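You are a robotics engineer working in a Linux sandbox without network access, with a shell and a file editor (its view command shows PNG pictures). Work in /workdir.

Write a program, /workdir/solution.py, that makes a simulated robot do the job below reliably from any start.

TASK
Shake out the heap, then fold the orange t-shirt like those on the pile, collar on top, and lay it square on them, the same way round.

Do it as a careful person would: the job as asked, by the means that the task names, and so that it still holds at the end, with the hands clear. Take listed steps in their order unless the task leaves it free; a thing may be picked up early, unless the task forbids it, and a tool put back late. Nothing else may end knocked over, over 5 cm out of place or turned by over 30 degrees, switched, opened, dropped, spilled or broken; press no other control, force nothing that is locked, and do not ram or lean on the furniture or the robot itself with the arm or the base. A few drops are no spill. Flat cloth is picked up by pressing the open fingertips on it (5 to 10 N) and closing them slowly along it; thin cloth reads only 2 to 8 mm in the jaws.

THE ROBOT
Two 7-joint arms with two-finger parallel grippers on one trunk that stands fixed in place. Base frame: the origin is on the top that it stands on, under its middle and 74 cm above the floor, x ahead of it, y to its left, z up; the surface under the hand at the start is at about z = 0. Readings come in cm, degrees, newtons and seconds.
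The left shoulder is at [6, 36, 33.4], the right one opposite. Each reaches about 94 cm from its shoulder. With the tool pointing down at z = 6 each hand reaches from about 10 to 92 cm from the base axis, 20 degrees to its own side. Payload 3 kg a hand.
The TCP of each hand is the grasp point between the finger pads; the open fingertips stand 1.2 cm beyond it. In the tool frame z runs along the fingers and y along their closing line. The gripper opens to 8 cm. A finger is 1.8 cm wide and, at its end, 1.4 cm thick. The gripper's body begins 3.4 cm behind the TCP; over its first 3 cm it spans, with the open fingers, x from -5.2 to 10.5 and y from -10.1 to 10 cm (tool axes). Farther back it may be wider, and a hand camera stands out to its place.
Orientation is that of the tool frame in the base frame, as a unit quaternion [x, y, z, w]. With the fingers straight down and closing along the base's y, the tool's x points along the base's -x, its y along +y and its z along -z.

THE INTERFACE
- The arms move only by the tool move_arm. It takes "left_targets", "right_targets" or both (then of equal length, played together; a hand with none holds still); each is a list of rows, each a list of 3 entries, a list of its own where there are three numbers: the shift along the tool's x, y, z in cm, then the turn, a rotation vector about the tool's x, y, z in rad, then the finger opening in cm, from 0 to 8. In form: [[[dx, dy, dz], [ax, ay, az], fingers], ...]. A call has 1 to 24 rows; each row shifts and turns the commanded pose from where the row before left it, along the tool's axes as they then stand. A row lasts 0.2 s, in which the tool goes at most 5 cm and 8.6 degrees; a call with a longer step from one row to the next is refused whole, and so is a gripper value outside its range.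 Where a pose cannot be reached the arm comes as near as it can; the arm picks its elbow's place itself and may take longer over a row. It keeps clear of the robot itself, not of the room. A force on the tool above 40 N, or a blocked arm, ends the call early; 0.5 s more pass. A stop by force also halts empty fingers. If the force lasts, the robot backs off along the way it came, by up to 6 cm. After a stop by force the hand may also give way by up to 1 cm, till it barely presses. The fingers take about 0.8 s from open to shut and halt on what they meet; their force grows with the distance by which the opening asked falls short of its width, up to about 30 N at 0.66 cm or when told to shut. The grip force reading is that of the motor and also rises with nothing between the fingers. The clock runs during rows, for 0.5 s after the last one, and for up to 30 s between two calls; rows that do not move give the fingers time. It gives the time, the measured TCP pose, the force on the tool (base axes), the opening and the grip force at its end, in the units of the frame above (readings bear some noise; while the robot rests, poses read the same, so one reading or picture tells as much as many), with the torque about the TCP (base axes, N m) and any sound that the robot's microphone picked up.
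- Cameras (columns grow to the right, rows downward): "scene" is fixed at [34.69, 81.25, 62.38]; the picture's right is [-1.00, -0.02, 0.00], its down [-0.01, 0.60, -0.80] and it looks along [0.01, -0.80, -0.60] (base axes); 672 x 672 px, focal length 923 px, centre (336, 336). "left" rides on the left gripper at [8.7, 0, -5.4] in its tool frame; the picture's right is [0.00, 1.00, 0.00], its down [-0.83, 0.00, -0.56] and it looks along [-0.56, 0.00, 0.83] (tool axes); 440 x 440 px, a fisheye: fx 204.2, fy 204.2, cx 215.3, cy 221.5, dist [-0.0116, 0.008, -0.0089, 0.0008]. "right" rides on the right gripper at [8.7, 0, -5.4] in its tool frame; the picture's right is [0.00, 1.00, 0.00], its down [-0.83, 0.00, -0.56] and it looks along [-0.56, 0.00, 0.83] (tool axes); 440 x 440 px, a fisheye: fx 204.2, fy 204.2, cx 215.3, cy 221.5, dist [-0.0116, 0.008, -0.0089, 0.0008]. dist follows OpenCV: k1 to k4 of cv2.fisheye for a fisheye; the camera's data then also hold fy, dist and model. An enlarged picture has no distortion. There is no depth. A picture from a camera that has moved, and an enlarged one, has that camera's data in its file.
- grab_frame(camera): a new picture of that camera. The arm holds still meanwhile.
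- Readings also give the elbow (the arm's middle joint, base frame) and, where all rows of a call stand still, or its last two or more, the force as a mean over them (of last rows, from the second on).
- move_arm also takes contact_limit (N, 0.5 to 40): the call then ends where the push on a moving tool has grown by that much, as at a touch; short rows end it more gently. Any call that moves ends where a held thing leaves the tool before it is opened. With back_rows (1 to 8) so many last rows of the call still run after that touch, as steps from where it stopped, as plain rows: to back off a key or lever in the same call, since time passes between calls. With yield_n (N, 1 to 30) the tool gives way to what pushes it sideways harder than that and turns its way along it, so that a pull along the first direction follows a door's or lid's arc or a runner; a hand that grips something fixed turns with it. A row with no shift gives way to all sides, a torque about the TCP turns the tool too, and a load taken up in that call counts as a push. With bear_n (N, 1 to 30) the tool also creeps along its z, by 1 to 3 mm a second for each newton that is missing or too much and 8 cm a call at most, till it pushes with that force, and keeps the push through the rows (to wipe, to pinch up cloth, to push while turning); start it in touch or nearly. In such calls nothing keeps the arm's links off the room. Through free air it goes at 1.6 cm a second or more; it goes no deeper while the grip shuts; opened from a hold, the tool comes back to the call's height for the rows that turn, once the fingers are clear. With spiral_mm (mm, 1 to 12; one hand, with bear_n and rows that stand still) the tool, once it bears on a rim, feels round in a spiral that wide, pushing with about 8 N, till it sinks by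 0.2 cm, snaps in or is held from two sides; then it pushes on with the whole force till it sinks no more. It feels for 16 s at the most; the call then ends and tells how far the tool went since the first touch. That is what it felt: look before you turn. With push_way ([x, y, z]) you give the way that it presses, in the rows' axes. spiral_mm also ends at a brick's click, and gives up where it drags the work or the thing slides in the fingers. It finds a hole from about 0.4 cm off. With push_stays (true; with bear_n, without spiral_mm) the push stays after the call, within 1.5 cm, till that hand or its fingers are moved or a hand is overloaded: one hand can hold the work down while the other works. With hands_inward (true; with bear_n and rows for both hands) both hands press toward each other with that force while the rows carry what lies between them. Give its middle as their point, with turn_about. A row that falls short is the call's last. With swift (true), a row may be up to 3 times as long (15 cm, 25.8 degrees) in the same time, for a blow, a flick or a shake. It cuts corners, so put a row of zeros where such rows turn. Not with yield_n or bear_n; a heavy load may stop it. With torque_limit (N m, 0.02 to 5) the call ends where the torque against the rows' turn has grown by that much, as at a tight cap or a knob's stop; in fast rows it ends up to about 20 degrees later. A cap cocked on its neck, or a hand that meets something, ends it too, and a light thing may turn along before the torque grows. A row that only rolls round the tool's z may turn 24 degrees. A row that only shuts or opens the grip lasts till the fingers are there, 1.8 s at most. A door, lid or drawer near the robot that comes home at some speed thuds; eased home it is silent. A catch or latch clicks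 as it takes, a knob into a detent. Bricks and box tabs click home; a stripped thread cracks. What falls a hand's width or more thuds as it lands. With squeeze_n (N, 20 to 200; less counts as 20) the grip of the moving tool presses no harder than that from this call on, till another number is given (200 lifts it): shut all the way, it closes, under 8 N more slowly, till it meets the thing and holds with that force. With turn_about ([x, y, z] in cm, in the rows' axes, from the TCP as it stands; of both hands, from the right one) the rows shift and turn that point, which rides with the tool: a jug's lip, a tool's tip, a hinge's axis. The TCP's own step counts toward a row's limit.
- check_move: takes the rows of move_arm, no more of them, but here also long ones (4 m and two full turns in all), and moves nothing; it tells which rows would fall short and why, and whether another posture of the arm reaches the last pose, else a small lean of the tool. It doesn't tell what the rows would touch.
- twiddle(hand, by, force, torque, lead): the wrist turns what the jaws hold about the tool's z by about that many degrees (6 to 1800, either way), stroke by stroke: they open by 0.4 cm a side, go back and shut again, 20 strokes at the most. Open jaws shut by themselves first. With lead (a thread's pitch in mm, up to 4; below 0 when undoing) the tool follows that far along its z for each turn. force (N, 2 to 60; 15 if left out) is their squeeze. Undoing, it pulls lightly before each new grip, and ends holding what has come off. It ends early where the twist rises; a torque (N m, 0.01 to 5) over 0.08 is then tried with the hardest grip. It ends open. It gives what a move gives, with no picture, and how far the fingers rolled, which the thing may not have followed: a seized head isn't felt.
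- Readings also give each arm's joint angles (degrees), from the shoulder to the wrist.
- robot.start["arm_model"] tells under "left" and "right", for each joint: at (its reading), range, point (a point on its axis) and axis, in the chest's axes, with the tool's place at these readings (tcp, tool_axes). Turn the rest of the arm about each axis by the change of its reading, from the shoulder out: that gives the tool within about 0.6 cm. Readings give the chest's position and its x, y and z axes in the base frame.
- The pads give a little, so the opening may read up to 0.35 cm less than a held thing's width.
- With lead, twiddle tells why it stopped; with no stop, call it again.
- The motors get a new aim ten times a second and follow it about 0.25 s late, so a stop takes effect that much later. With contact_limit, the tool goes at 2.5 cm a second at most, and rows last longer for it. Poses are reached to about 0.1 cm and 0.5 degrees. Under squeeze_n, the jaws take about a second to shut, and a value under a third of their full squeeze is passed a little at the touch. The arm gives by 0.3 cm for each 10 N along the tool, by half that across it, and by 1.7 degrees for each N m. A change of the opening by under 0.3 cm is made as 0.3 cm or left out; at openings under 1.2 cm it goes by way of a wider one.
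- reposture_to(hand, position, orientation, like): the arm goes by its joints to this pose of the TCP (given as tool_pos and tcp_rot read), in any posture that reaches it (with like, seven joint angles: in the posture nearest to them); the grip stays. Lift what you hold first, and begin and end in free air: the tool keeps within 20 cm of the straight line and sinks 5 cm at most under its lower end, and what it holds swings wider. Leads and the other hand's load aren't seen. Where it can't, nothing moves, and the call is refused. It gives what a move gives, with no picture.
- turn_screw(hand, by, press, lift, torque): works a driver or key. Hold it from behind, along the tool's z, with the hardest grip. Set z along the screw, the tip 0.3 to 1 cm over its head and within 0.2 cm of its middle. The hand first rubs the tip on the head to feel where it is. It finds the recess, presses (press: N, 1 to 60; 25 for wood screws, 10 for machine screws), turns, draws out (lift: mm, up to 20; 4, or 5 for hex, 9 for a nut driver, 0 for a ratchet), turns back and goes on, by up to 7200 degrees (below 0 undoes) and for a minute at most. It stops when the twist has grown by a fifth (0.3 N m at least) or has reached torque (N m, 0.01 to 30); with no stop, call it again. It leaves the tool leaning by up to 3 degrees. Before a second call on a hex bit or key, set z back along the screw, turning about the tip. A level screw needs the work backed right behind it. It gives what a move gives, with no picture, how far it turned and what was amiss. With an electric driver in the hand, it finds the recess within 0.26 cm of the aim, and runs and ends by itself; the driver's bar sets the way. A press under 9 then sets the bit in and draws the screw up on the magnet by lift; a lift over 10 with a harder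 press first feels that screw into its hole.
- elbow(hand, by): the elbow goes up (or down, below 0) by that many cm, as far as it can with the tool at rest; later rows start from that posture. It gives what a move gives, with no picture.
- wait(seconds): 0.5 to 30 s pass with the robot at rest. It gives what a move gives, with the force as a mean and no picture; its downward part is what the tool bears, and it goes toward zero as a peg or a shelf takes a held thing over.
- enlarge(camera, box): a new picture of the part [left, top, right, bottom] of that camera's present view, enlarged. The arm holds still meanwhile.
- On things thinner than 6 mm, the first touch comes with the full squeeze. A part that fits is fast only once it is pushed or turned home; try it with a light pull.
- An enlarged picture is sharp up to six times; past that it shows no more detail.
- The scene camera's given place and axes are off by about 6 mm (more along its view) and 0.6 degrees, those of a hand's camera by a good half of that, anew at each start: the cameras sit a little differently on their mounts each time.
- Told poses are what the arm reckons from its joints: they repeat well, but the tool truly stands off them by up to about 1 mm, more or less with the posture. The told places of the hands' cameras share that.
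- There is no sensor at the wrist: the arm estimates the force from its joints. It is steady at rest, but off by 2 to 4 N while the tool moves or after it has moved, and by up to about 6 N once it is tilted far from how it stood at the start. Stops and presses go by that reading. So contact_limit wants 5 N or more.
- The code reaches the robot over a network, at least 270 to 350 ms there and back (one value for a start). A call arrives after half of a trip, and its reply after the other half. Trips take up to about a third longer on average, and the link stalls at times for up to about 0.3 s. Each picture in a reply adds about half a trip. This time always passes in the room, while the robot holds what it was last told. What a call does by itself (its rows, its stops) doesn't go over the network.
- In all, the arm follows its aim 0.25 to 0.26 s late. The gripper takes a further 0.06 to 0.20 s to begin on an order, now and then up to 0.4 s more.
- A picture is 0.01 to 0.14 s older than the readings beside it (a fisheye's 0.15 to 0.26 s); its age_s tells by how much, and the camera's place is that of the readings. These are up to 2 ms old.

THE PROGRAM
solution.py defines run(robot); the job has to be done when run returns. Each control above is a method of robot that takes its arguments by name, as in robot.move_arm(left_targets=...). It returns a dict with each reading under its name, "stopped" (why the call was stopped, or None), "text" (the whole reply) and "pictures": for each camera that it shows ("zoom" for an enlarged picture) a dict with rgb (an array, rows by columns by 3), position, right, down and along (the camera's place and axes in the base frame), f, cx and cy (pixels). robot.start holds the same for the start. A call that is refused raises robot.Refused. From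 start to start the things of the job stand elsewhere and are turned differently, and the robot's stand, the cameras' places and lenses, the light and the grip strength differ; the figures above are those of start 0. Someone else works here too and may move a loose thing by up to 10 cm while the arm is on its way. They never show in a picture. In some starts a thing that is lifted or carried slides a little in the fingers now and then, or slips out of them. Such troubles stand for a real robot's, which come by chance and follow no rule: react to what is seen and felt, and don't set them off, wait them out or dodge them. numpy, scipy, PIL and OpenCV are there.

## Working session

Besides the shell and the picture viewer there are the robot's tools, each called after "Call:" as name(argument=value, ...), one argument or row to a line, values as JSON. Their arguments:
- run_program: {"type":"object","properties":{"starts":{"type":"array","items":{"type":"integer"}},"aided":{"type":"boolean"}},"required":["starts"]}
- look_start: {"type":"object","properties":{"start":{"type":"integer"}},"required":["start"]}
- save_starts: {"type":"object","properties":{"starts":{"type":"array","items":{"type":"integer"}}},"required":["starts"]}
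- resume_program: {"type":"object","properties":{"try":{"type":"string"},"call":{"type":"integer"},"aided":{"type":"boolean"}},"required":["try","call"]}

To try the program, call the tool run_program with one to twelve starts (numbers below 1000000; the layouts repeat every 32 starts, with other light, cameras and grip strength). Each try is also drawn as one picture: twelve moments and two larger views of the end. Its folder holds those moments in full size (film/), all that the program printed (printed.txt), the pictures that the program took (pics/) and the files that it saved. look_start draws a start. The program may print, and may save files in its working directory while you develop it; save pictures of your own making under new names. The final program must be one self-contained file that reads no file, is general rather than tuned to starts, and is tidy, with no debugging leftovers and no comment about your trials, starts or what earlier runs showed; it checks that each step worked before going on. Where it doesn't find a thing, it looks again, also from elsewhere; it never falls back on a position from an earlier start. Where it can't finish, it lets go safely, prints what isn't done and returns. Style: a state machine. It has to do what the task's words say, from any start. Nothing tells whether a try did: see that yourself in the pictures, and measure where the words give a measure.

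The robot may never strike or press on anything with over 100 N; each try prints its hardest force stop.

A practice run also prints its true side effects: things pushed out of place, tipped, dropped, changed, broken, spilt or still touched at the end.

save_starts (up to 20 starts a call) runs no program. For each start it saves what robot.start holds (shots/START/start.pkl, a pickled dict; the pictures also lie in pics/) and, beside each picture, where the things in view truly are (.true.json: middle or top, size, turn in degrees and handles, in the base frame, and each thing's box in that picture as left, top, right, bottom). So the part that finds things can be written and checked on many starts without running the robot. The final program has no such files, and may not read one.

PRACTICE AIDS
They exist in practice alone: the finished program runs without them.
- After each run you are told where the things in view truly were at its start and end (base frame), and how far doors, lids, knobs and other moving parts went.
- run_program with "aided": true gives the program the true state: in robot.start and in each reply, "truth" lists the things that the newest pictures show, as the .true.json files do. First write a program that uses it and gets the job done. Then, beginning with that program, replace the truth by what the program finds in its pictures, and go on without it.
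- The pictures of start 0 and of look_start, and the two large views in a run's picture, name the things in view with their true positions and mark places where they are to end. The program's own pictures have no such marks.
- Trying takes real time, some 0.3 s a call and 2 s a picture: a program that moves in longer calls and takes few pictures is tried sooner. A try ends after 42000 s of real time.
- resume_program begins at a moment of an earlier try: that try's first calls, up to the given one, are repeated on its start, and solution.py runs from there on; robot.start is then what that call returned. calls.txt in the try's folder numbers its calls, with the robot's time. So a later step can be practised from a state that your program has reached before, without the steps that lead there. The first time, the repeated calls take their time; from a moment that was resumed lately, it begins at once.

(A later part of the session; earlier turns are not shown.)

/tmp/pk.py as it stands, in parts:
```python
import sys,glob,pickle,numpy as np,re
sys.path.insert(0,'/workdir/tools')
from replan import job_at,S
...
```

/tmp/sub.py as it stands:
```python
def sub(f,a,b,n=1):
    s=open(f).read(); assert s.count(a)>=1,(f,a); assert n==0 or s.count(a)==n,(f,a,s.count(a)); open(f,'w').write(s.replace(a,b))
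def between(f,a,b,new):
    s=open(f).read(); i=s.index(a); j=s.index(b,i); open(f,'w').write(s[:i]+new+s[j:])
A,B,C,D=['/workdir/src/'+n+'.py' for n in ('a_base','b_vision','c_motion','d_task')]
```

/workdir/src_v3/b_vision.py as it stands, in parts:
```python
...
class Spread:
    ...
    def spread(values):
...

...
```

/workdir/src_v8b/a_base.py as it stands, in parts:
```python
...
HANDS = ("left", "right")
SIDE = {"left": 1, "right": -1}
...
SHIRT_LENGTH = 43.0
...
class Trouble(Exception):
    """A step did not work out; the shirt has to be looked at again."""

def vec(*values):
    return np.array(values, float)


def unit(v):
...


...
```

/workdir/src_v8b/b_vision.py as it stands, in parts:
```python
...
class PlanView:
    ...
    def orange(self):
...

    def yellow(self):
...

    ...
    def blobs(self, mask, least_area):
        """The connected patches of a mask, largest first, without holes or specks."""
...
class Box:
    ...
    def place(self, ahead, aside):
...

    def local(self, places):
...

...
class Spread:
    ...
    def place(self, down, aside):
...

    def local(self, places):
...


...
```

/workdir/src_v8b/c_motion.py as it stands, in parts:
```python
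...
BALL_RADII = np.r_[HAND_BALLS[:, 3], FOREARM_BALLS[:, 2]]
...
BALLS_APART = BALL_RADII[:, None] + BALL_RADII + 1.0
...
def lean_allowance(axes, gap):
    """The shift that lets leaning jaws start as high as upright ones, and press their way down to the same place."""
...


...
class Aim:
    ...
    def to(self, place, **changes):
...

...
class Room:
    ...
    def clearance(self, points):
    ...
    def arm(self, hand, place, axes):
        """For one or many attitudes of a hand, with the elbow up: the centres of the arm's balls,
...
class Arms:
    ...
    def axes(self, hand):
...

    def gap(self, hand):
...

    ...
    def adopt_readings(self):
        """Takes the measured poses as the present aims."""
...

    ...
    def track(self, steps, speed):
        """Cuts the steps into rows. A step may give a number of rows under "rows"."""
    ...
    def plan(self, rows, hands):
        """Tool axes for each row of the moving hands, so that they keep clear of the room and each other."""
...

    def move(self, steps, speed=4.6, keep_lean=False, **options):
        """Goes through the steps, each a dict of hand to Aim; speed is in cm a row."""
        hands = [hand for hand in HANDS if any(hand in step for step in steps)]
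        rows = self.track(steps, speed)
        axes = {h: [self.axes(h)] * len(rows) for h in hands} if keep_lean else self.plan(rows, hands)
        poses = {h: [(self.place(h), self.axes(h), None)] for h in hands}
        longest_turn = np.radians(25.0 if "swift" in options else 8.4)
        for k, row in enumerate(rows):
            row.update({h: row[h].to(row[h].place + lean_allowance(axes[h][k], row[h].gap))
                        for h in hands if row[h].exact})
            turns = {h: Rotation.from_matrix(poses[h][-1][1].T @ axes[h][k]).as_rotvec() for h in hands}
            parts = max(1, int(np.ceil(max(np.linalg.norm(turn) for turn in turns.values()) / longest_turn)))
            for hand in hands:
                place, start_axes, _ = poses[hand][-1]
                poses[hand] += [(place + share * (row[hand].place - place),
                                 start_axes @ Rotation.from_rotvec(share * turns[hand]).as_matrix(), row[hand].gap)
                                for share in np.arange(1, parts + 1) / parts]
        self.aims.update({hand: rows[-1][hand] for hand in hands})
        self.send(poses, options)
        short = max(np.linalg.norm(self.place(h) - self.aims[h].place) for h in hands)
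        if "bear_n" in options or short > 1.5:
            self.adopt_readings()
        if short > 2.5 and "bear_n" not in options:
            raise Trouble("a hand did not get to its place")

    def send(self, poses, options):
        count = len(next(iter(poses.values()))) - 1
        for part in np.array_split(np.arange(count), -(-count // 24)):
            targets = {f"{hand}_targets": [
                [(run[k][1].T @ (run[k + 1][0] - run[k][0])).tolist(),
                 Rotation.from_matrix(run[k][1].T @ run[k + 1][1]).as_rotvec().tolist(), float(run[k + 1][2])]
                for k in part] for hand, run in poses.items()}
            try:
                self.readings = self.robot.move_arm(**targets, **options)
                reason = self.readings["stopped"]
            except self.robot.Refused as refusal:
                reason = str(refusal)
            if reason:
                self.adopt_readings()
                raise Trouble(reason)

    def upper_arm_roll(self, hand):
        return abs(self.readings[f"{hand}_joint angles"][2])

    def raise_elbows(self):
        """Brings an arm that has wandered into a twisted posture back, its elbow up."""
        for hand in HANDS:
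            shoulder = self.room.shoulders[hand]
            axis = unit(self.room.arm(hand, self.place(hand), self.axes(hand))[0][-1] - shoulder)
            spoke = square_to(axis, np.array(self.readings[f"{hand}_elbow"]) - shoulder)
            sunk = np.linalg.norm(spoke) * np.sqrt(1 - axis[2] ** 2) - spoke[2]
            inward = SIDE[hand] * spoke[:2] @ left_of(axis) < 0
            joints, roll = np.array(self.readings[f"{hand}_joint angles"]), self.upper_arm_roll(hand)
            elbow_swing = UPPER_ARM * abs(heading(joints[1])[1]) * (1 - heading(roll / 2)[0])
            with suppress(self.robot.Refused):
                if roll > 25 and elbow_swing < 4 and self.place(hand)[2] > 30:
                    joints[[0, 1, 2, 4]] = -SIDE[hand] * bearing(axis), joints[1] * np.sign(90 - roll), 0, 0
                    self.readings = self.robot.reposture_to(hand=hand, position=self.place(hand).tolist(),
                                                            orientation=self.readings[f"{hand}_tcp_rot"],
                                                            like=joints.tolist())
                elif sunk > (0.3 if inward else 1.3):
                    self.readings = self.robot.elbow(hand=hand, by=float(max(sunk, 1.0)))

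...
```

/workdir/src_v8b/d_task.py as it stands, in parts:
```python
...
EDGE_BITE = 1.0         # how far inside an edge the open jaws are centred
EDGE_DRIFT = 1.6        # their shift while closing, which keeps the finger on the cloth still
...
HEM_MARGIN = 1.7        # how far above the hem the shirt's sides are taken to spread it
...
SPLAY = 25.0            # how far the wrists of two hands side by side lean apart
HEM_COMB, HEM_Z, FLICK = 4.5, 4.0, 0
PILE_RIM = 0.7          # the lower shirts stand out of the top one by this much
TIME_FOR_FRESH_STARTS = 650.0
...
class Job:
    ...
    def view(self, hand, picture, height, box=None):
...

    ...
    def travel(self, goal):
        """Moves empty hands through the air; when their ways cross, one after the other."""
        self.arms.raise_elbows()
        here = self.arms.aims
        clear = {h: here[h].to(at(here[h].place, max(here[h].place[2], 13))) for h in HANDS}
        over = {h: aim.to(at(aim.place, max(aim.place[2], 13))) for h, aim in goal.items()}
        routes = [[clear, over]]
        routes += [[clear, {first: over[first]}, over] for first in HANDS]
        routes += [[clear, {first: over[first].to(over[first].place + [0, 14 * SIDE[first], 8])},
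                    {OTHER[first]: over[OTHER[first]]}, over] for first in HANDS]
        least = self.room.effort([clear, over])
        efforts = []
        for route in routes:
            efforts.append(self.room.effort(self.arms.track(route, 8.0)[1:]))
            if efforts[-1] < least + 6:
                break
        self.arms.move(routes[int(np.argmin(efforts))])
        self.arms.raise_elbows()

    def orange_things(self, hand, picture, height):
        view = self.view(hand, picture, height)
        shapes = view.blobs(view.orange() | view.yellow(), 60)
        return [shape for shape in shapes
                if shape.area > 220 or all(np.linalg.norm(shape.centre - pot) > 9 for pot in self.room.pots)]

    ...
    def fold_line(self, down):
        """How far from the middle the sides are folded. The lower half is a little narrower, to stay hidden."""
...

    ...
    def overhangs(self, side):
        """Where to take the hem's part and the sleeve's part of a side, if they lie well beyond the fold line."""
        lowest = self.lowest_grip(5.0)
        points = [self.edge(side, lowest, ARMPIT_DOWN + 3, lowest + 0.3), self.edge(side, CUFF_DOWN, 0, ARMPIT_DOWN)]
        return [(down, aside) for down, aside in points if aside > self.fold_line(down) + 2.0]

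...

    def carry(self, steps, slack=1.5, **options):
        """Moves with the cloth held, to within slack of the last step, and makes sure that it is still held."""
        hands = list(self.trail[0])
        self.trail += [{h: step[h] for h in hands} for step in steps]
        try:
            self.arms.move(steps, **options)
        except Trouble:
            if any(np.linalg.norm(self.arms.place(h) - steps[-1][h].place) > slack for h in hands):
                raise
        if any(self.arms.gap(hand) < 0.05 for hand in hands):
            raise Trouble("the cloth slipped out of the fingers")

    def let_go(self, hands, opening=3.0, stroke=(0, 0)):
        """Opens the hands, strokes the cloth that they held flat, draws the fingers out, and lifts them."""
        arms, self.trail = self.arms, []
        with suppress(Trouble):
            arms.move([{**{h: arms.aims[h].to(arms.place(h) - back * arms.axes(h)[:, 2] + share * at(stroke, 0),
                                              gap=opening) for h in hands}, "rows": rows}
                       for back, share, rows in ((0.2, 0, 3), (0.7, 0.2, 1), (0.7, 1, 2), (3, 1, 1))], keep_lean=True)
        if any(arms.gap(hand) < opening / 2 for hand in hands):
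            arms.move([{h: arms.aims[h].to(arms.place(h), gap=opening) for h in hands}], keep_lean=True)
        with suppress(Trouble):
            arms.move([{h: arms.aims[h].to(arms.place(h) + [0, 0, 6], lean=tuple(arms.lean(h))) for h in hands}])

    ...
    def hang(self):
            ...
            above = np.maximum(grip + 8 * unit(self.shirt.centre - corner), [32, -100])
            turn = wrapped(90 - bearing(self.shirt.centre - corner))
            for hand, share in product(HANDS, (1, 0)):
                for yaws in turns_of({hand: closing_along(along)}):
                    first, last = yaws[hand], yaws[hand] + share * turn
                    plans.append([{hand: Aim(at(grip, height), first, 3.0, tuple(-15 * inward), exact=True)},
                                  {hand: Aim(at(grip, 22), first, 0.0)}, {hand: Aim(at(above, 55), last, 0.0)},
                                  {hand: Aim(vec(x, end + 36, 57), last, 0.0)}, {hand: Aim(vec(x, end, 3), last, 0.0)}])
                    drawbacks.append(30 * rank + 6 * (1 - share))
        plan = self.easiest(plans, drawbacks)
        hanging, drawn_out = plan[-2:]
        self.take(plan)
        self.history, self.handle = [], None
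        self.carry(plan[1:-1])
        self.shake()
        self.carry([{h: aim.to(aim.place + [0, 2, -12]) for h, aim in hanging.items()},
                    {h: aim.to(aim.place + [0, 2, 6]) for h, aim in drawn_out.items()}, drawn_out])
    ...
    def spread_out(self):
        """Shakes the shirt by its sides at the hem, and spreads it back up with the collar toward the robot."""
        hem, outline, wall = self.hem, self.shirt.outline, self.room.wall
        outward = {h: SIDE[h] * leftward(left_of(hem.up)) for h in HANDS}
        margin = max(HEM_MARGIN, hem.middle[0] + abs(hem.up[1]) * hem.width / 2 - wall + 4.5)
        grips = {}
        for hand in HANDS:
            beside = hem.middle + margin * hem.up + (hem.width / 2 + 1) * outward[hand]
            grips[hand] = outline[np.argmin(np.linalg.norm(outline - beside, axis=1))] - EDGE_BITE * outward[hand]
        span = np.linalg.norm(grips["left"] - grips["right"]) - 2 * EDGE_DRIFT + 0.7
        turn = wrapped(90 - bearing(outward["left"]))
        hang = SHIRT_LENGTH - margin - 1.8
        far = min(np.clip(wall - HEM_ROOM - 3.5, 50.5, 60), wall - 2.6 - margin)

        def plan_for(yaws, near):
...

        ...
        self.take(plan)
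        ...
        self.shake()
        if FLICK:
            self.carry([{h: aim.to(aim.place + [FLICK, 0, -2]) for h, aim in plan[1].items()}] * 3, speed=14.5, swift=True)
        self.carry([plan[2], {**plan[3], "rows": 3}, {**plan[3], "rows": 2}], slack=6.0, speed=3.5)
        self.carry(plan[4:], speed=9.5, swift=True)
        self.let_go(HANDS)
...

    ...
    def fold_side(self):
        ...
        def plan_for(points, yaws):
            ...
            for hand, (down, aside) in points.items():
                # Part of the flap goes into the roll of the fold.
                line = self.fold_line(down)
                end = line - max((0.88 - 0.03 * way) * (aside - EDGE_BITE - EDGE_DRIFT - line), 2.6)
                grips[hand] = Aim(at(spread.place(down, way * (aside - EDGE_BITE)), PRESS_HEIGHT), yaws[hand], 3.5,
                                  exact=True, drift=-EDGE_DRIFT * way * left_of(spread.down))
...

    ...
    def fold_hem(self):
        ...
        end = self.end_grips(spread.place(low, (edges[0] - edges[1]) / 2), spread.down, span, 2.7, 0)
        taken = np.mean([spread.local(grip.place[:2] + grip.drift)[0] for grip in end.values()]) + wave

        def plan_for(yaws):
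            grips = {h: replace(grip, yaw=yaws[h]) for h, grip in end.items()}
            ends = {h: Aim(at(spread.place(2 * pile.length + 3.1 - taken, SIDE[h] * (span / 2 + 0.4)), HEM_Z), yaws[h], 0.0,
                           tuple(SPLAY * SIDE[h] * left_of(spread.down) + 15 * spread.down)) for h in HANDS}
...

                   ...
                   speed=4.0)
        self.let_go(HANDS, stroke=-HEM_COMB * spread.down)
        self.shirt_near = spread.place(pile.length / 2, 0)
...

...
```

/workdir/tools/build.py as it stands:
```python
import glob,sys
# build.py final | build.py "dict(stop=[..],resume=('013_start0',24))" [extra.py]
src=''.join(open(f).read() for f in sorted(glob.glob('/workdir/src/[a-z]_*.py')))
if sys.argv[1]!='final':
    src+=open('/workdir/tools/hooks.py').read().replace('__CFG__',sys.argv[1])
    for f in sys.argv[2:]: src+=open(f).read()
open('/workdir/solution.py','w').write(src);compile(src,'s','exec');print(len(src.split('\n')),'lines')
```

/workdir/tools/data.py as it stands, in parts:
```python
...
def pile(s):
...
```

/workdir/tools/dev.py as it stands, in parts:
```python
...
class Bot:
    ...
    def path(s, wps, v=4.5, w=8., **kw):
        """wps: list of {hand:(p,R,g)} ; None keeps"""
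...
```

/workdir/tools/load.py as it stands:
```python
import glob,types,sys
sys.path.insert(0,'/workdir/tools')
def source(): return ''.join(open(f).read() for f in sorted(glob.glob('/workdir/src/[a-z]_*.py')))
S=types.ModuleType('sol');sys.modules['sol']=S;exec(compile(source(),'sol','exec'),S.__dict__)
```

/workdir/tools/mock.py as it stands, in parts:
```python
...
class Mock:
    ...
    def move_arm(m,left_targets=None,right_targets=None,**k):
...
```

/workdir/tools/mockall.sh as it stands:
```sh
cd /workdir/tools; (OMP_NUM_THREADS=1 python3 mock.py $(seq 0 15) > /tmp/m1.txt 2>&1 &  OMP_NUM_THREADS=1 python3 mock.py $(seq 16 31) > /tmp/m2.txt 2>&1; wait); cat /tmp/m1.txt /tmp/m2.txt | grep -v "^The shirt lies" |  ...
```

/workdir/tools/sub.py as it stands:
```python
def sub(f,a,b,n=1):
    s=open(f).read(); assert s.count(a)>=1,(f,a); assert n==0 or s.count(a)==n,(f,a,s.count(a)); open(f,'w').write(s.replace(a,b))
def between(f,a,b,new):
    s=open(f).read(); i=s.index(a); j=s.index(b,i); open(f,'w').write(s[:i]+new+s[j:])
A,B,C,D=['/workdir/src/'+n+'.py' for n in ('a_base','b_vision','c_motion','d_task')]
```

```bash
cd /workdir && cat > /tmp/e9.py <<'E'
import sys; sys.path.insert(0,'/workdir/tools')
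from sub import *
sub(A,'''def vec(*values):''','''class FellShort(Trouble):
    """An arm could not reach a pose on its way; nothing was touched."""


def vec(*values):''')
# motion
sub(C,'''    def move(self, steps, speed=4.6, keep_lean=False, **options):
        """Goes through the steps, each a dict of hand to Aim; speed is in cm a row."""''',
'''    def move(self, steps, speed=4.6, keep_lean=False, mind_elbows=False, **options):
        """Goes through the steps, each a dict of hand to Aim; speed is in cm a row."""''')
sub(C,"        self.send(poses, options)\n",'''        sent, count = 0, len(poses[hands[0]]) - 1
        while sent < count:
            # A twisted arm may swing its elbow out wide, so it goes in short stages and is set right on the way.
            stage = 4 if mind_elbows and max(map(self.upper_arm_roll, hands)) > 25 else 24
            self.send({hand: run[sent:sent + stage + 1] for hand, run in poses.items()}, options)
            sent += stage
            if mind_elbows:
                self.raise_elbows()
''')
sub(C,'raise Trouble("a hand did not get to its place")','raise FellShort("a hand did not get to its place")')
between(C,"    def send(self, poses, options):","    def upper_arm_roll",'''    def send(self, poses, options):
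        """One call of the robot, which takes each hand from the first of its poses through the others."""
        targets = {f"{hand}_targets": [
            [(axes.T @ (next_place - place)).tolist(), Rotation.from_matrix(axes.T @ next_axes).as_rotvec().tolist(),
             float(gap)] for (place, axes, _), (next_place, next_axes, gap) in zip(run, run[1:])]
            for hand, run in poses.items()}
        try:
            self.readings = self.robot.move_arm(**targets, **options)
            reason = self.readings["stopped"]
        except self.robot.Refused as refusal:
            reason = str(refusal)
        if reason:
            self.adopt_readings()
            raise Trouble(reason)

''')
sub(C,'''        for hand in HANDS:
            shoulder = self.room.shoulders[hand]
            axis = unit(self.room.arm(hand, self.place(hand), self.axes(hand))[0][-1] - shoulder)
''','''        balls = {hand: self.room.arm(hand, self.place(hand), self.axes(hand))[0] for hand in HANDS}
        apart = (cdist(*balls.values()) - BALLS_APART).min()
        for hand in HANDS:
            shoulder = self.room.shoulders[hand]
            leeway = min(apart + 3, (np.minimum(self.room.clearance(balls[hand]), balls[hand][:, 2]) - BALL_RADII).min())
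            axis = unit(balls[hand][-1] - shoulder)
''')
sub(C,"if roll > 25 and elbow_swing < 4 and self.place(hand)[2] > 30:","if roll > 25 and elbow_swing < 4 and (self.place(hand)[2] > 30 or leeway > 2 * elbow_swing + 2):")
# task
sub(D,"HEM_COMB, HEM_Z, FLICK = 4.5, 4.0, 0\n","")
between(D,"        if FLICK:\n","        self.carry([plan[2], {**plan[3]","")
sub(D,'''        self.arms.move(routes[int(np.argmin(efforts))])
        self.arms.raise_elbows()
''','''        self.arms.move(routes[int(np.argmin(efforts))], mind_elbows=True)
''')
sub(D,"view.blobs(view.orange() | view.yellow(), 60)","view.blobs(view.orange(), 60)")
sub(D,"if aside > self.fold_line(down) + 2.0]","if aside > self.fold_line(down) + 1.5]")
between(D,"    def carry(self","    def let_go(",'''    def carry(self, steps, slack=1.5, **options):
        """Moves with the cloth held, to within slack of the last step, and makes sure that it is still held."""
        hands = list(self.trail[0])
        lift_off = list(self.trail) if len(self.trail) == 1 else []
        self.trail += [{h: step[h] for h in hands} for step in steps]
        steps = lift_off + steps
        for tries_left in (2, 1, 0):
            try:
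                self.arms.move(steps, **options)
                break
            except Trouble as trouble:
                misses = [max(np.linalg.norm(self.arms.place(h) - step[h].place) for h in hands) for step in steps]
                if misses[-1] < slack:
                    break
                if not (tries_left and isinstance(trouble, FellShort)):
                    raise
                steps = steps[np.argmin(misses) + (min(misses) < 6):] or steps[-1:]
        if any(self.arms.gap(hand) < 0.05 for hand in hands):
            raise Trouble("the cloth slipped out of the fingers")

''')
sub(D,"(0.7, 1, 2), (3, 1, 1))]","(0.7, 1, 2), (4.5, 1, 1))]")
sub(D,"drawbacks.append(30 * rank + 6 * (1 - share))","drawbacks.append((30 if self.handle is None else 150) * rank + 6 * (1 - share))")
sub(D,'''        margin = max(HEM_MARGIN, hem.middle[0] + abs(hem.up[1]) * hem.width / 2 - wall + 4.5)
''','''        # Near the wall the sides are taken higher up: the fingers need room, and so does the collar by the mast.
        margin = max(HEM_MARGIN, hem.middle[0] + abs(hem.up[1]) * hem.width / 2 - wall + 4.5, SHIRT_LENGTH + 10.8 - wall)
''')
sub(D,"wall - 2.6 - margin)","wall - max(4.3, margin + 0.5))")
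sub(D,"self.carry(plan[4:], speed=9.5, swift=True)","self.carry(plan[4:], slack=6.0, speed=9.5, swift=True)")
sub(D,'''                # Part of the flap goes into the roll of the fold.
                line = self.fold_line(down)
                end = line - max((0.88 - 0.03 * way) * (aside - EDGE_BITE - EDGE_DRIFT - line), 2.6)
''','''                # Part of the flap goes into the roll of the fold, which is looser where one hand works alone.
                line, alone = self.fold_line(down), len(points) == 1
                end = line - max((0.88 - 0.03 * way) * (aside - EDGE_BITE - EDGE_DRIFT - line) + 1.8 * alone, 2.6)
''')
sub(D,'''        taken = np.mean([spread.local(grip.place[:2] + grip.drift)[0] for grip in end.values()]) + wave
''','''        taken = np.mean([spread.local(grip.place[:2] + grip.drift)[0] for grip in end.values()]) + 0.88 * wave
        landing = pile.length + SHIRT_LENGTH / 2 + 4.2 - taken
''')
sub(D,"spread.place(2 * pile.length + 3.1 - taken, SIDE[h] * (span / 2 + 0.4)), HEM_Z)","spread.place(landing, SIDE[h] * (span / 2 + 0.4)), 4.4)")
sub(D,"self.let_go(HANDS, stroke=-HEM_COMB * spread.down)","self.let_go(HANDS, 4.0, -4.5 * spread.down)")
E
python3 /tmp/e9.py && python3 tools/build.py final && python3 /tmp/pk.py 029 && bash tools/mockall.sh 260
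```

```text
1390 lines
480  | L 21.3 W 16.9 neck-fold 21.0 nlat -1.4 hem-neck 0.1 -1.0 hlat -0.1 foldskew -0.5 exc 0.3 fill 0.96 pl 21.5 turn 1 | L 22.3 W 17.4 neck-fold 22.3 nlat 0.6 hem-neck -5.4 -5.3 hlat -1.5 foldskew 0.8 exc 0.4 fill 0.96
483  | L 21.5 W 17.1 neck-fold 19.9 nlat 0.1 hem-neck 2.2 1.0 hlat 0.1 foldskew -0.2 exc 0.2 fill 0.98 pl 20.9 turn 1 | L 20.9 W 17.0 neck-fold 19.9 nlat 0.2 hem-neck 0.3 -0.7 hlat 0.4 foldskew -0.4 exc 0.6 fill 0.98
484  | L 22.3 W 22.3 neck-fold 20.5 nlat -1.9 hem-neck -6.7 -8.4 hlat 10.9 foldskew -0.8 exc 5.0 fill 0.90 pl 21.4 turn -8
490  | L 20.8 W 17.3 neck-fold 20.2 nlat 0.4 hem-neck 1.1 0.9 hlat 0.0 foldskew 0.1 exc 0.3 fill 0.99 pl 21.2 turn -1 | L 21.8 W 18.1 neck-fold 20.9 nlat -0.4 hem-neck -2.1 -2.8 hlat 0.1 foldskew 0.6 exc 0.9 fill 0.96
491 
492  | L 21.7 W 18.8 neck-fold 20.6 nlat -0.9 hem-neck 0.4 1.0 hlat -0.4 foldskew 0.6 exc 0.5 fill 0.95 pl 21.7 turn 2 | L 23.4 W 18.3 neck-fold 22.1 nlat 1.5 hem-neck -2.7 -2.9 hlat 0.2 foldskew -0.9 exc 0.3 fill 0.95
496  | L 23.0 W 17.5 neck-fold 18.7 nlat -0.3 hem-neck 4.6 2.5 hlat 0.7 foldskew -0.8 exc 0.5 fill 0.93 pl 20.9 turn 1 | L 21.7 W 17.1 neck-fold 19.6 nlat 0.4 hem-neck 2.3 0.3 hlat 0.2 foldskew 0.5 exc 0.7 fill 0.95
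497  | L 21.6 W 18.0 neck-fold 19.4 nlat 0.0 hem-neck 2.7 2.2 hlat 0.1 foldskew 0.1 exc 0.5 fill 0.99 pl 20.8 turn -1 | L 20.7 W 17.6 neck-fold 19.5 nlat -1.3 hem-neck 1.2 0.3 hlat -1.0 foldskew -0.3 exc 1.1 fill 0.95
498  | L 22.0 W 18.4 neck-fold 19.4 nlat -0.7 hem-neck 2.7 1.2 hlat -1.7 foldskew -0.3 exc 0.3 fill 0.93 pl 21.2 turn -2 | L 21.2 W 18.0 neck-fold 20.8 nlat 0.3 hem-neck -1.1 -1.6 hlat 0.2 foldskew 0.0 exc 0.8 fill 0.98
502  | L 22.1 W 18.9 neck-fold 21.3 nlat -1.7 hem-neck 0.4 -0.3 hlat 1.7 foldskew -0.7 exc 0.6 fill 0.94 pl 21.4 turn 3 | L 22.6 W 18.6 neck-fold 20.9 nlat 2.7 hem-neck -1.3 -1.5 hlat -1.4 foldskew -0.1 exc 0.7 fill 0.93
509  | L 19.8 W 18.6 neck-fold 18.8 nlat 0.1 hem-neck -5.7 -4.8 hlat -0.1 foldskew -0.5 exc 0.5 fill 0.96 pl 21.1 turn -1
510  | L 20.7 W 19.2 neck-fold 19.7 nlat 1.5 hem-neck -10.6 -12.0 hlat 1.5 foldskew -0.2 exc 0.6 fill 0.93 pl 21.7 turn -1 | L 21.2 W 19.9 neck-fold 20.1 nlat -1.9 hem-neck -2.9 -2.7 hlat 1.6 foldskew -0.5 exc 1.6 fill 0.95
0 wall 65 ['stack', 'check'] 16 N 30 T 7.0 top 13,2 L 43  rl lr g40.9 END rows 589 calls 132 cpu 11 | _hem.pin.l(0,30) _hem.pin.r(0,-25) tack.pin.l(10,25) tack.pin.r(10,-35)
1 wall 65 ['stack', 'check'] 16 N 30 T 7.0 top 13,0 L 43  rl lr g40.9 END rows 591 calls 88 cpu 11 | _hem.pin.l(0,30) _hem.pin.r(0,-25) tack.pin.l(10,25) tack.pin.r(10,-35)
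2 wall 65 ['stack', 'check'] 16 N 30 T 7.0 top 13,0 L 43  rl lr g40.9 END rows 596 calls 88 cpu 11 | hang.pin.l(10,-20) _hem.pin.l(0,30) _hem.pin.r(0,-25) tack.pin.l(10,25) tack.pin.r(10,-35)
3 wall 75 ['stack', 'check'] 16 N 30 T 13.5 top 20,2 L 43  rl lr g41.1 END rows 601 calls 90 cpu 13 | _hem.pin.l(0,30) _hem.pin.r(5,-25) tack.pin.l(10,25) tack.pin.r(10,-30)
4 wall 70 ['stack', 'check'] 16 N 30 T 11.0 top 18,1 L 43  rl lr g40.9 END rows 591 calls 88 cpu 13 | _hem.pin.l(0,30) _hem.pin.r(0,-25) tack.pin.l(10,25) tack.pin.r(10,-30)
5 wall 65 ['stack', 'check'] 16 N 30 T 7.0 top 13,0 L 43  rl lr g40.8 END rows 594 calls 88 cpu 13 | _hem.pin.l(0,30) _hem.pin.r(0,-25) tack.pin.l(10,25) tack.pin.r(10,-35)
6 wall 75 ['stack', 'check'] 16 N 30 T 13.5 top 20,0 L 43  rl lr g41.1 END rows 603 calls 88 cpu 13 | _hem.pin.l(0,30) _hem.pin.r(5,-25) tack.pin.l(10,25) tack.pin.r(10,-30)
7 wall 65 ['stack', 'check'] 16 N 30 T 7.0 top 13,4 L 43  rl lr g41.1 END rows 606 calls 88 cpu 13 | _hem.pin.l(0,25) _hem.pin.r(0,-30) tack.pin.l(10,25) tack.pin.r(10,-35)
8 wall 70 ['stack', 'check'] 16 N 30 T 11.0 top 18,4 L 43  rl lr g40.8 END rows 587 calls 132 cpu 13 | _hem.pin.l(0,30) _hem.pin.r(0,-25) tack.pin.l(10,25) tack.pin.r(10,-30)
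9 wall 55 ['stack', 'check'] 18 N 22 T 7.0 top 11,0 L 34  rl rl draw10@34 g31.6 END rows 665 calls 98 cpu 15 | w_in.pin.r(10,-25) _hem.pin.l(0,35) tack.pin.l(10,20) tack.pin.r(10,-35)
10 wall 60 ['stack', 'check'] 18 N 25 T 7.0 top 11,2 L 39  rl lr draw5@35 g36.3 END rows 643 calls 98 cpu 15 | w_in.pin.r(15,-25) _hem.pin.l(0,25) _hem.pin.r(0,-35) tack.pin.l(10,20) tack.pin.r(10,-35)
11 wall 50 ['stack', 'check'] 18 N 22 T 7.0 top 7,0 L 32  rl rl draw11@32 g30.4 END rows 711 calls 100 cpu 15 | hang.pin.l(10,-20) w_in.pin.r(10,-25) _hem.pin.r(5,-35) tack.pin.r(15,-35)
12 wall 75 ['stack', 'check'] 16 N 30 T 13.5 top 20,0 L 43  rl lr g40.9 END rows 603 calls 88 cpu 13 | _hem.pin.l(0,25) _hem.pin.r(0,-30) tack.pin.l(10,25) tack.pin.r(10,-30)
13 wall 65 ['stack', 'check'] 16 N 30 T 7.0 top 13,2 L 43  rl lr g40.8 END rows 585 calls 88 cpu 11 | _hem.pin.l(0,30) _hem.pin.r(0,-25) tack.pin.l(10,25) tack.pin.r(10,-35)
14 wall 75 ['stack', 'check'] 16 N 30 T 13.5 top 20,12 L 43  rl rl g40.8 END rows 648 calls 90 cpu 12 | _hem.pin.l(0,25) _hem.pin.r(0,-25) tack.pin.l(10,25) tack.pin.r(10,-20)
15 wall 75 ['stack', 'check'] 16 N 30 T 13.5 top 20,0 L 43  rl lr g41.1 END rows 598 calls 88 cpu 11 | _hem.pin.l(0,30) _hem.pin.r(5,-25) tack.pin.l(10,25) tack.pin.r(10,-30)
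16 wall 70 ['stack', 'check'] 16 N 30 T 11.0 top 18,13 L 43  rl rl g40.9 END rows 654 calls 91 cpu 12 | _hem.pin.l(0,30) tack.pin.l(10,25) tack.pin.r(10,-20)
17 wall 65 ['stack', 'check'] 16 N 30 T 7.0 top 13,0 L 43  rl lr g40.9 END rows 599 calls 90 cpu 11 | _hem.pin.l(0,30) _hem.pin.r(0,-25) tack.pin.l(10,25) tack.pin.r(10,-35)
18 wall 55 ['stack', 'check'] 18 N 22 T 7.0 top 11,7 L 34  rl rl draw10@33 g32.1 END rows 701 calls 100 cpu 13 | _hem.pin.l(0,35) tack.pin.l(10,25) tack.pin.r(10,-35)
19 wall 65 ['stack', 'check'] 16 N 30 T 7.0 top 13,0 L 43  rl lr g40.8 END rows 593 calls 89 cpu 12 | _hem.pin.l(0,30) _hem.pin.r(0,-25) tack.pin.l(10,25) tack.pin.r(10,-35)
20 wall 65 ['stack', 'check'] 16 N 30 T 7.0 top 13,0 L 43  rl lr g40.8 END rows 595 calls 88 cpu 13 | _hem.pin.l(0,30) _hem.pin.r(0,-25) tack.pin.l(10,25) tack.pin.r(10,-35)
21 wall 65 ['stack', 'check'] 16 N 30 T 7.0 top 13,4 L 43  rl lr g40.8 END rows 591 calls 88 cpu 13 | _hem.pin.l(0,30) _hem.pin.r(0,-25) tack.pin.l(10,25) tack.pin.r(10,-35)
22 wall 75 ['stack', 'check'] 16 N 30 T 13.5 top 20,0 L 43  rl lr g40.9 END rows 601 calls 89 cpu 14 | _hem.pin.l(0,25) _hem.pin.r(0,-30) tack.pin.l(10,25) tack.pin.r(10,-30)
23 wall 75 ['stack', 'check'] 16 N 30 T 13.5 top 20,0 L 43  rl lr g40.8 END rows 602 calls 88 cpu 14 | _hem.pin.l(0,25) _hem.pin.r(0,-30) tack.pin.l(10,25) tack.pin.r(10,-30)
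24 wall 75 ['stack', 'check'] 16 N 30 T 13.5 top 20,3 L 43  rl lr g40.8 END rows 609 calls 89 cpu 13 | _hem.pin.l(0,30) _hem.pin.r(0,-25) tack.pin.l(10,25) tack.pin.r(10,-30)
25 wall 65 ['stack', 'check'] 16 N 30 T 7.0 top 13,1 L 43  rl lr g40.8 END rows 593 calls 88 cpu 13 | _hem.pin.l(0,30) _hem.pin.r(0,-25) tack.pin.l(10,25) tack.pin.r(10,-35)
26 wall 65 ['stack', 'check'] 16 N 30 T 7.0 top 13,0 L 43  rl lr g40.8 END rows 602 calls 88 cpu 13 | _hem.pin.l(0,30) _hem.pin.r(0,-25) tack.pin.l(10,25) tack.pin.r(10,-35)
27 wall 75 ['stack', 'check'] 16 N 30 T 13.5 top 20,0 L 43  rl lr g41.0 END rows 596 calls 88 cpu 13 | _hem.pin.l(0,30) _hem.pin.r(5,-25) tack.pin.l(10,25) tack.pin.r(10,-30)
28 wall 75 ['stack', 'check'] 16 N 30 T 13.5 top 20,3 L 43  rl lr g40.8 END rows 605 calls 89 cpu 13 | _hem.pin.l(0,25) _hem.pin.r(0,-30) tack.pin.l(10,25) tack.pin.r(10,-30)
29 wall 50 ['stack', 'check'] 18 N 22 T 7.0 top 7,0 L 32  rl lr draw11@32 g30.4 END rows 694 calls 99 cpu 14 | w_in.pin.r(10,-25) _hem.pin.l(5,35) tack.pin.r(15,-35)
30 wall 55 ['stack', 'check'] 18 N 22 T 8.5 top 11,15 L 34  r rl draw10@34 g31.9 END rows 715 calls 100 cpu 13 | _hem.pin.l(0,25) _hem.pin.r(5,-30) tack.pin.l(15,25) tack.pin.r(10,-20)
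31 wall 75 ['stack', 'check'] 16 N 30 T 13.5 top 20,4 L 43  rl lr g40.9 END rows 600 calls 88 cpu 11 | _hem.pin.l(0,30) _hem.pin.r(0,-25) tack.pin.l(10,25) tack.pin.r(10,-30)
```

```bash
cd /workdir && cat > /tmp/e9b.py <<'E'
import sys; sys.path.insert(0,'/workdir/tools')
from sub import *
between(C,"    def move(self, steps","    def upper_arm_roll",'''    def poses_for(self, rows, axes, longest_turn):
        """Each hand's present pose and those to come, as place, axes and aim. Rows that turn too far are split."""
        poses = {hand: [(self.place(hand), self.axes(hand), self.aims[hand])] for hand in axes}
        for k, row in enumerate(rows):
            turns = {h: Rotation.from_matrix(poses[h][-1][1].T @ axes[h][k]).as_rotvec() for h in axes}
            parts = max(1, int(np.ceil(np.degrees(max(map(np.linalg.norm, turns.values()))) / longest_turn)))
            for hand, run in poses.items():
                aim, (place, start_axes, _) = row[hand], run[-1]
                if aim.exact:
                    aim = aim.to(aim.place + lean_allowance(axes[hand][k], aim.gap))
                run += [(place + share * (aim.place - place),
                         start_axes @ Rotation.from_rotvec(share * turns[hand]).as_matrix(), aim)
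                        for share in np.arange(1, parts + 1) / parts]
        return poses

    def move(self, steps, speed=4.6, keep_lean=False, mind_elbows=False, **options):
        """Goes through the steps, each a dict of hand to Aim; speed is in cm a row."""
        hands = [hand for hand in HANDS if any(hand in step for step in steps)]
        rows = self.track(steps, speed)
        axes = {h: [self.axes(h)] * len(rows) for h in hands} if keep_lean else self.plan(rows, hands)
        poses = self.poses_for(rows, {h: axes[h] for h in hands}, 25.0 if "swift" in options else 8.4)
        while len(poses[hands[0]]) > 1:
            # A twisted arm may swing its elbow out wide, so it goes in short stages and is set right on the way.
            stage = 4 if mind_elbows and max(map(self.upper_arm_roll, hands)) > 25 else 24
            self.send({hand: run[:stage + 1] for hand, run in poses.items()}, options)
            poses = {hand: run[stage:] for hand, run in poses.items()}
            if mind_elbows:
                self.raise_elbows()

    def send(self, poses, options):
        """One call of the robot, which takes each hand from the first of its poses through the others."""
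        targets = {f"{hand}_targets": [
            [(axes.T @ (next_place - place)).tolist(), Rotation.from_matrix(axes.T @ next_axes).as_rotvec().tolist(),
             float(aim.gap)] for (place, axes, _), (next_place, next_axes, aim) in zip(run, run[1:])]
            for hand, run in poses.items()}
        try:
            self.readings = self.robot.move_arm(**targets, **options)
            reason = self.readings["stopped"]
        except self.robot.Refused as refusal:
            reason = str(refusal)
        self.aims.update({hand: run[-1][2] for hand, run in poses.items()})
        short = max(np.linalg.norm(self.place(hand) - run[-1][0]) for hand, run in poses.items())
        if reason or short > 1.5 or "bear_n" in options:
            self.adopt_readings()
        if reason:
            raise Trouble(reason)
        if short > 2.5 and "bear_n" not in options:
            raise FellShort("a hand did not get to its place")

''')
E
python3 /tmp/e9b.py && python3 tools/build.py final && (cd tools && python3 mock.py 3 11 30 9 | cut -c1-250); head -c 1500 runs/029_start480/calls.txt; ls runs/029_start480
```

```text
1392 lines
The shirt lies folded on the pile.
3 wall 75 ['stack', 'check'] 16 N 30 T 13.5 top 20,2 L 43  rl lr g41.1 END rows 601 calls 90 cpu 13 | _hem.pin.l(0,30) _hem.pin.r(5,-25) tack.pin.l(10,25) tack.pin.r(10,-30)
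The shirt lies folded on the pile.
11 wall 50 ['stack', 'check'] 18 N 22 T 7.0 top 7,0 L 32  rl rl draw11@32 g30.4 END rows 711 calls 100 cpu 15 | hang.pin.l(10,-20) w_in.pin.r(10,-25) _hem.pin.r(5,-35) tack.pin.r(15,-35)
The shirt lies folded on the pile.
30 wall 55 ['stack', 'check'] 18 N 22 T 8.5 top 11,15 L 34  r rl draw10@34 g31.9 END rows 715 calls 100 cpu 15 | _hem.pin.l(0,25) _hem.pin.r(5,-30) tack.pin.l(15,25) tack.pin.r(10,-20)
The shirt lies folded on the pile.
9 wall 55 ['stack', 'check'] 18 N 22 T 7.0 top 11,0 L 34  rl rl draw10@34 g31.6 END rows 665 calls 98 cpu 15 | w_in.pin.r(10,-25) _hem.pin.l(0,35) tack.pin.l(10,20) tack.pin.r(10,-35)
1 1.3 s move_arm
2 5.1 s move_arm
3 6.5 s elbow
4 6.9 s grab_frame
5 7.4 s grab_frame
6 8.0 s grab_frame
7 11.1 s move_arm
8 11.5 s grab_frame
9 12.1 s enlarge
10 16.4 s move_arm
11 18.3 s move_arm
12 20.6 s move_arm
13 23.2 s move_arm
14 27.6 s move_arm
15 30.8 s move_arm
16 35.2 s move_arm
17 37.5 s move_arm
18 38.7 s move_arm
19 41.9 s move_arm
20 42.3 s grab_frame
21 42.9 s enlarge
22 50.1 s move_arm
23 52.1 s move_arm
24 54.4 s move_arm
25 56.7 s move_arm
26 60.1 s move_arm
27 62.7 s move_arm
28 66.3 s move_arm
29 68.8 s move_arm
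30 70.1 s move_arm
31 74.6 s move_arm
32 76.7 s reposture_to
33 77.1 s grab_frame
34 77.7 s enlarge
35 83.2 s move_arm
36 85.2 s move_arm
37 87.5 s move_arm
38 89.9 s move_arm
39 93.6 s move_arm
40 96.2 s move_arm
41 100.3 s move_arm
42 103.1 s move_arm
43 105.6 s move_arm
44 106.9 s move_arm
45 109.8 s move_arm
46 110.2 s grab_frame
47 110.8 s enlarge
48 116.0 s move_arm
49 117.7 s elbow
50 119.7 s move_arm
51 122.5 s move_arm
52 125.0 s move_arm
53 127.5 s move_arm
54 139.4 s move_arm
55 140.7 s move_arm
56 144.1 s move_arm
57 144.5 s grab_frame
58 145.1 s enlarge
59 148.8 s move_arm
60 150.7 s move_arm
61 153.0 s move_arm
62 155.5 s move_arm
63 158.1 s move_arm
64 165.4 s move_arm
65 166.7 s move_arm
66 169.9 s move_arm
67 171.9 s reposture_to
68 172.3 s grab_frame
69 172.9 s enlarge
70 178.2 s move_arm
71 180.1 s move_arm
72 182.3 s move_arm
73 184.9 s move_arm
74 188.9 s move_arm
75 191.4 s move_arm
76 192.7 s move_arm
77 198.0 s move_arm
7calls.txt
film
film.png
log.txt
notes.txt
pics
pics.pkl
printed.txt
solution.py
state0.pkl
state112.pkl
state119.pkl
state129.pkl
state18.pkl
state21.pkl
state30.pkl
state34.pkl
state44.pkl
state47.pkl
state55.pkl
state58.pkl
state6.pkl
state65.pkl
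state69.pkl
state76.pkl
state81.pkl
state89.pkl
state9.pkl
state99.pkl
```

```bash
cd /workdir && cp -r src src_v9 && python3 tools/build.py "dict(stop=[],limit={'hang':3,'recover':6,'shake_open':5,'stack':3,'fold_side':8},real=5800)"
```

```text
1475 lines
```

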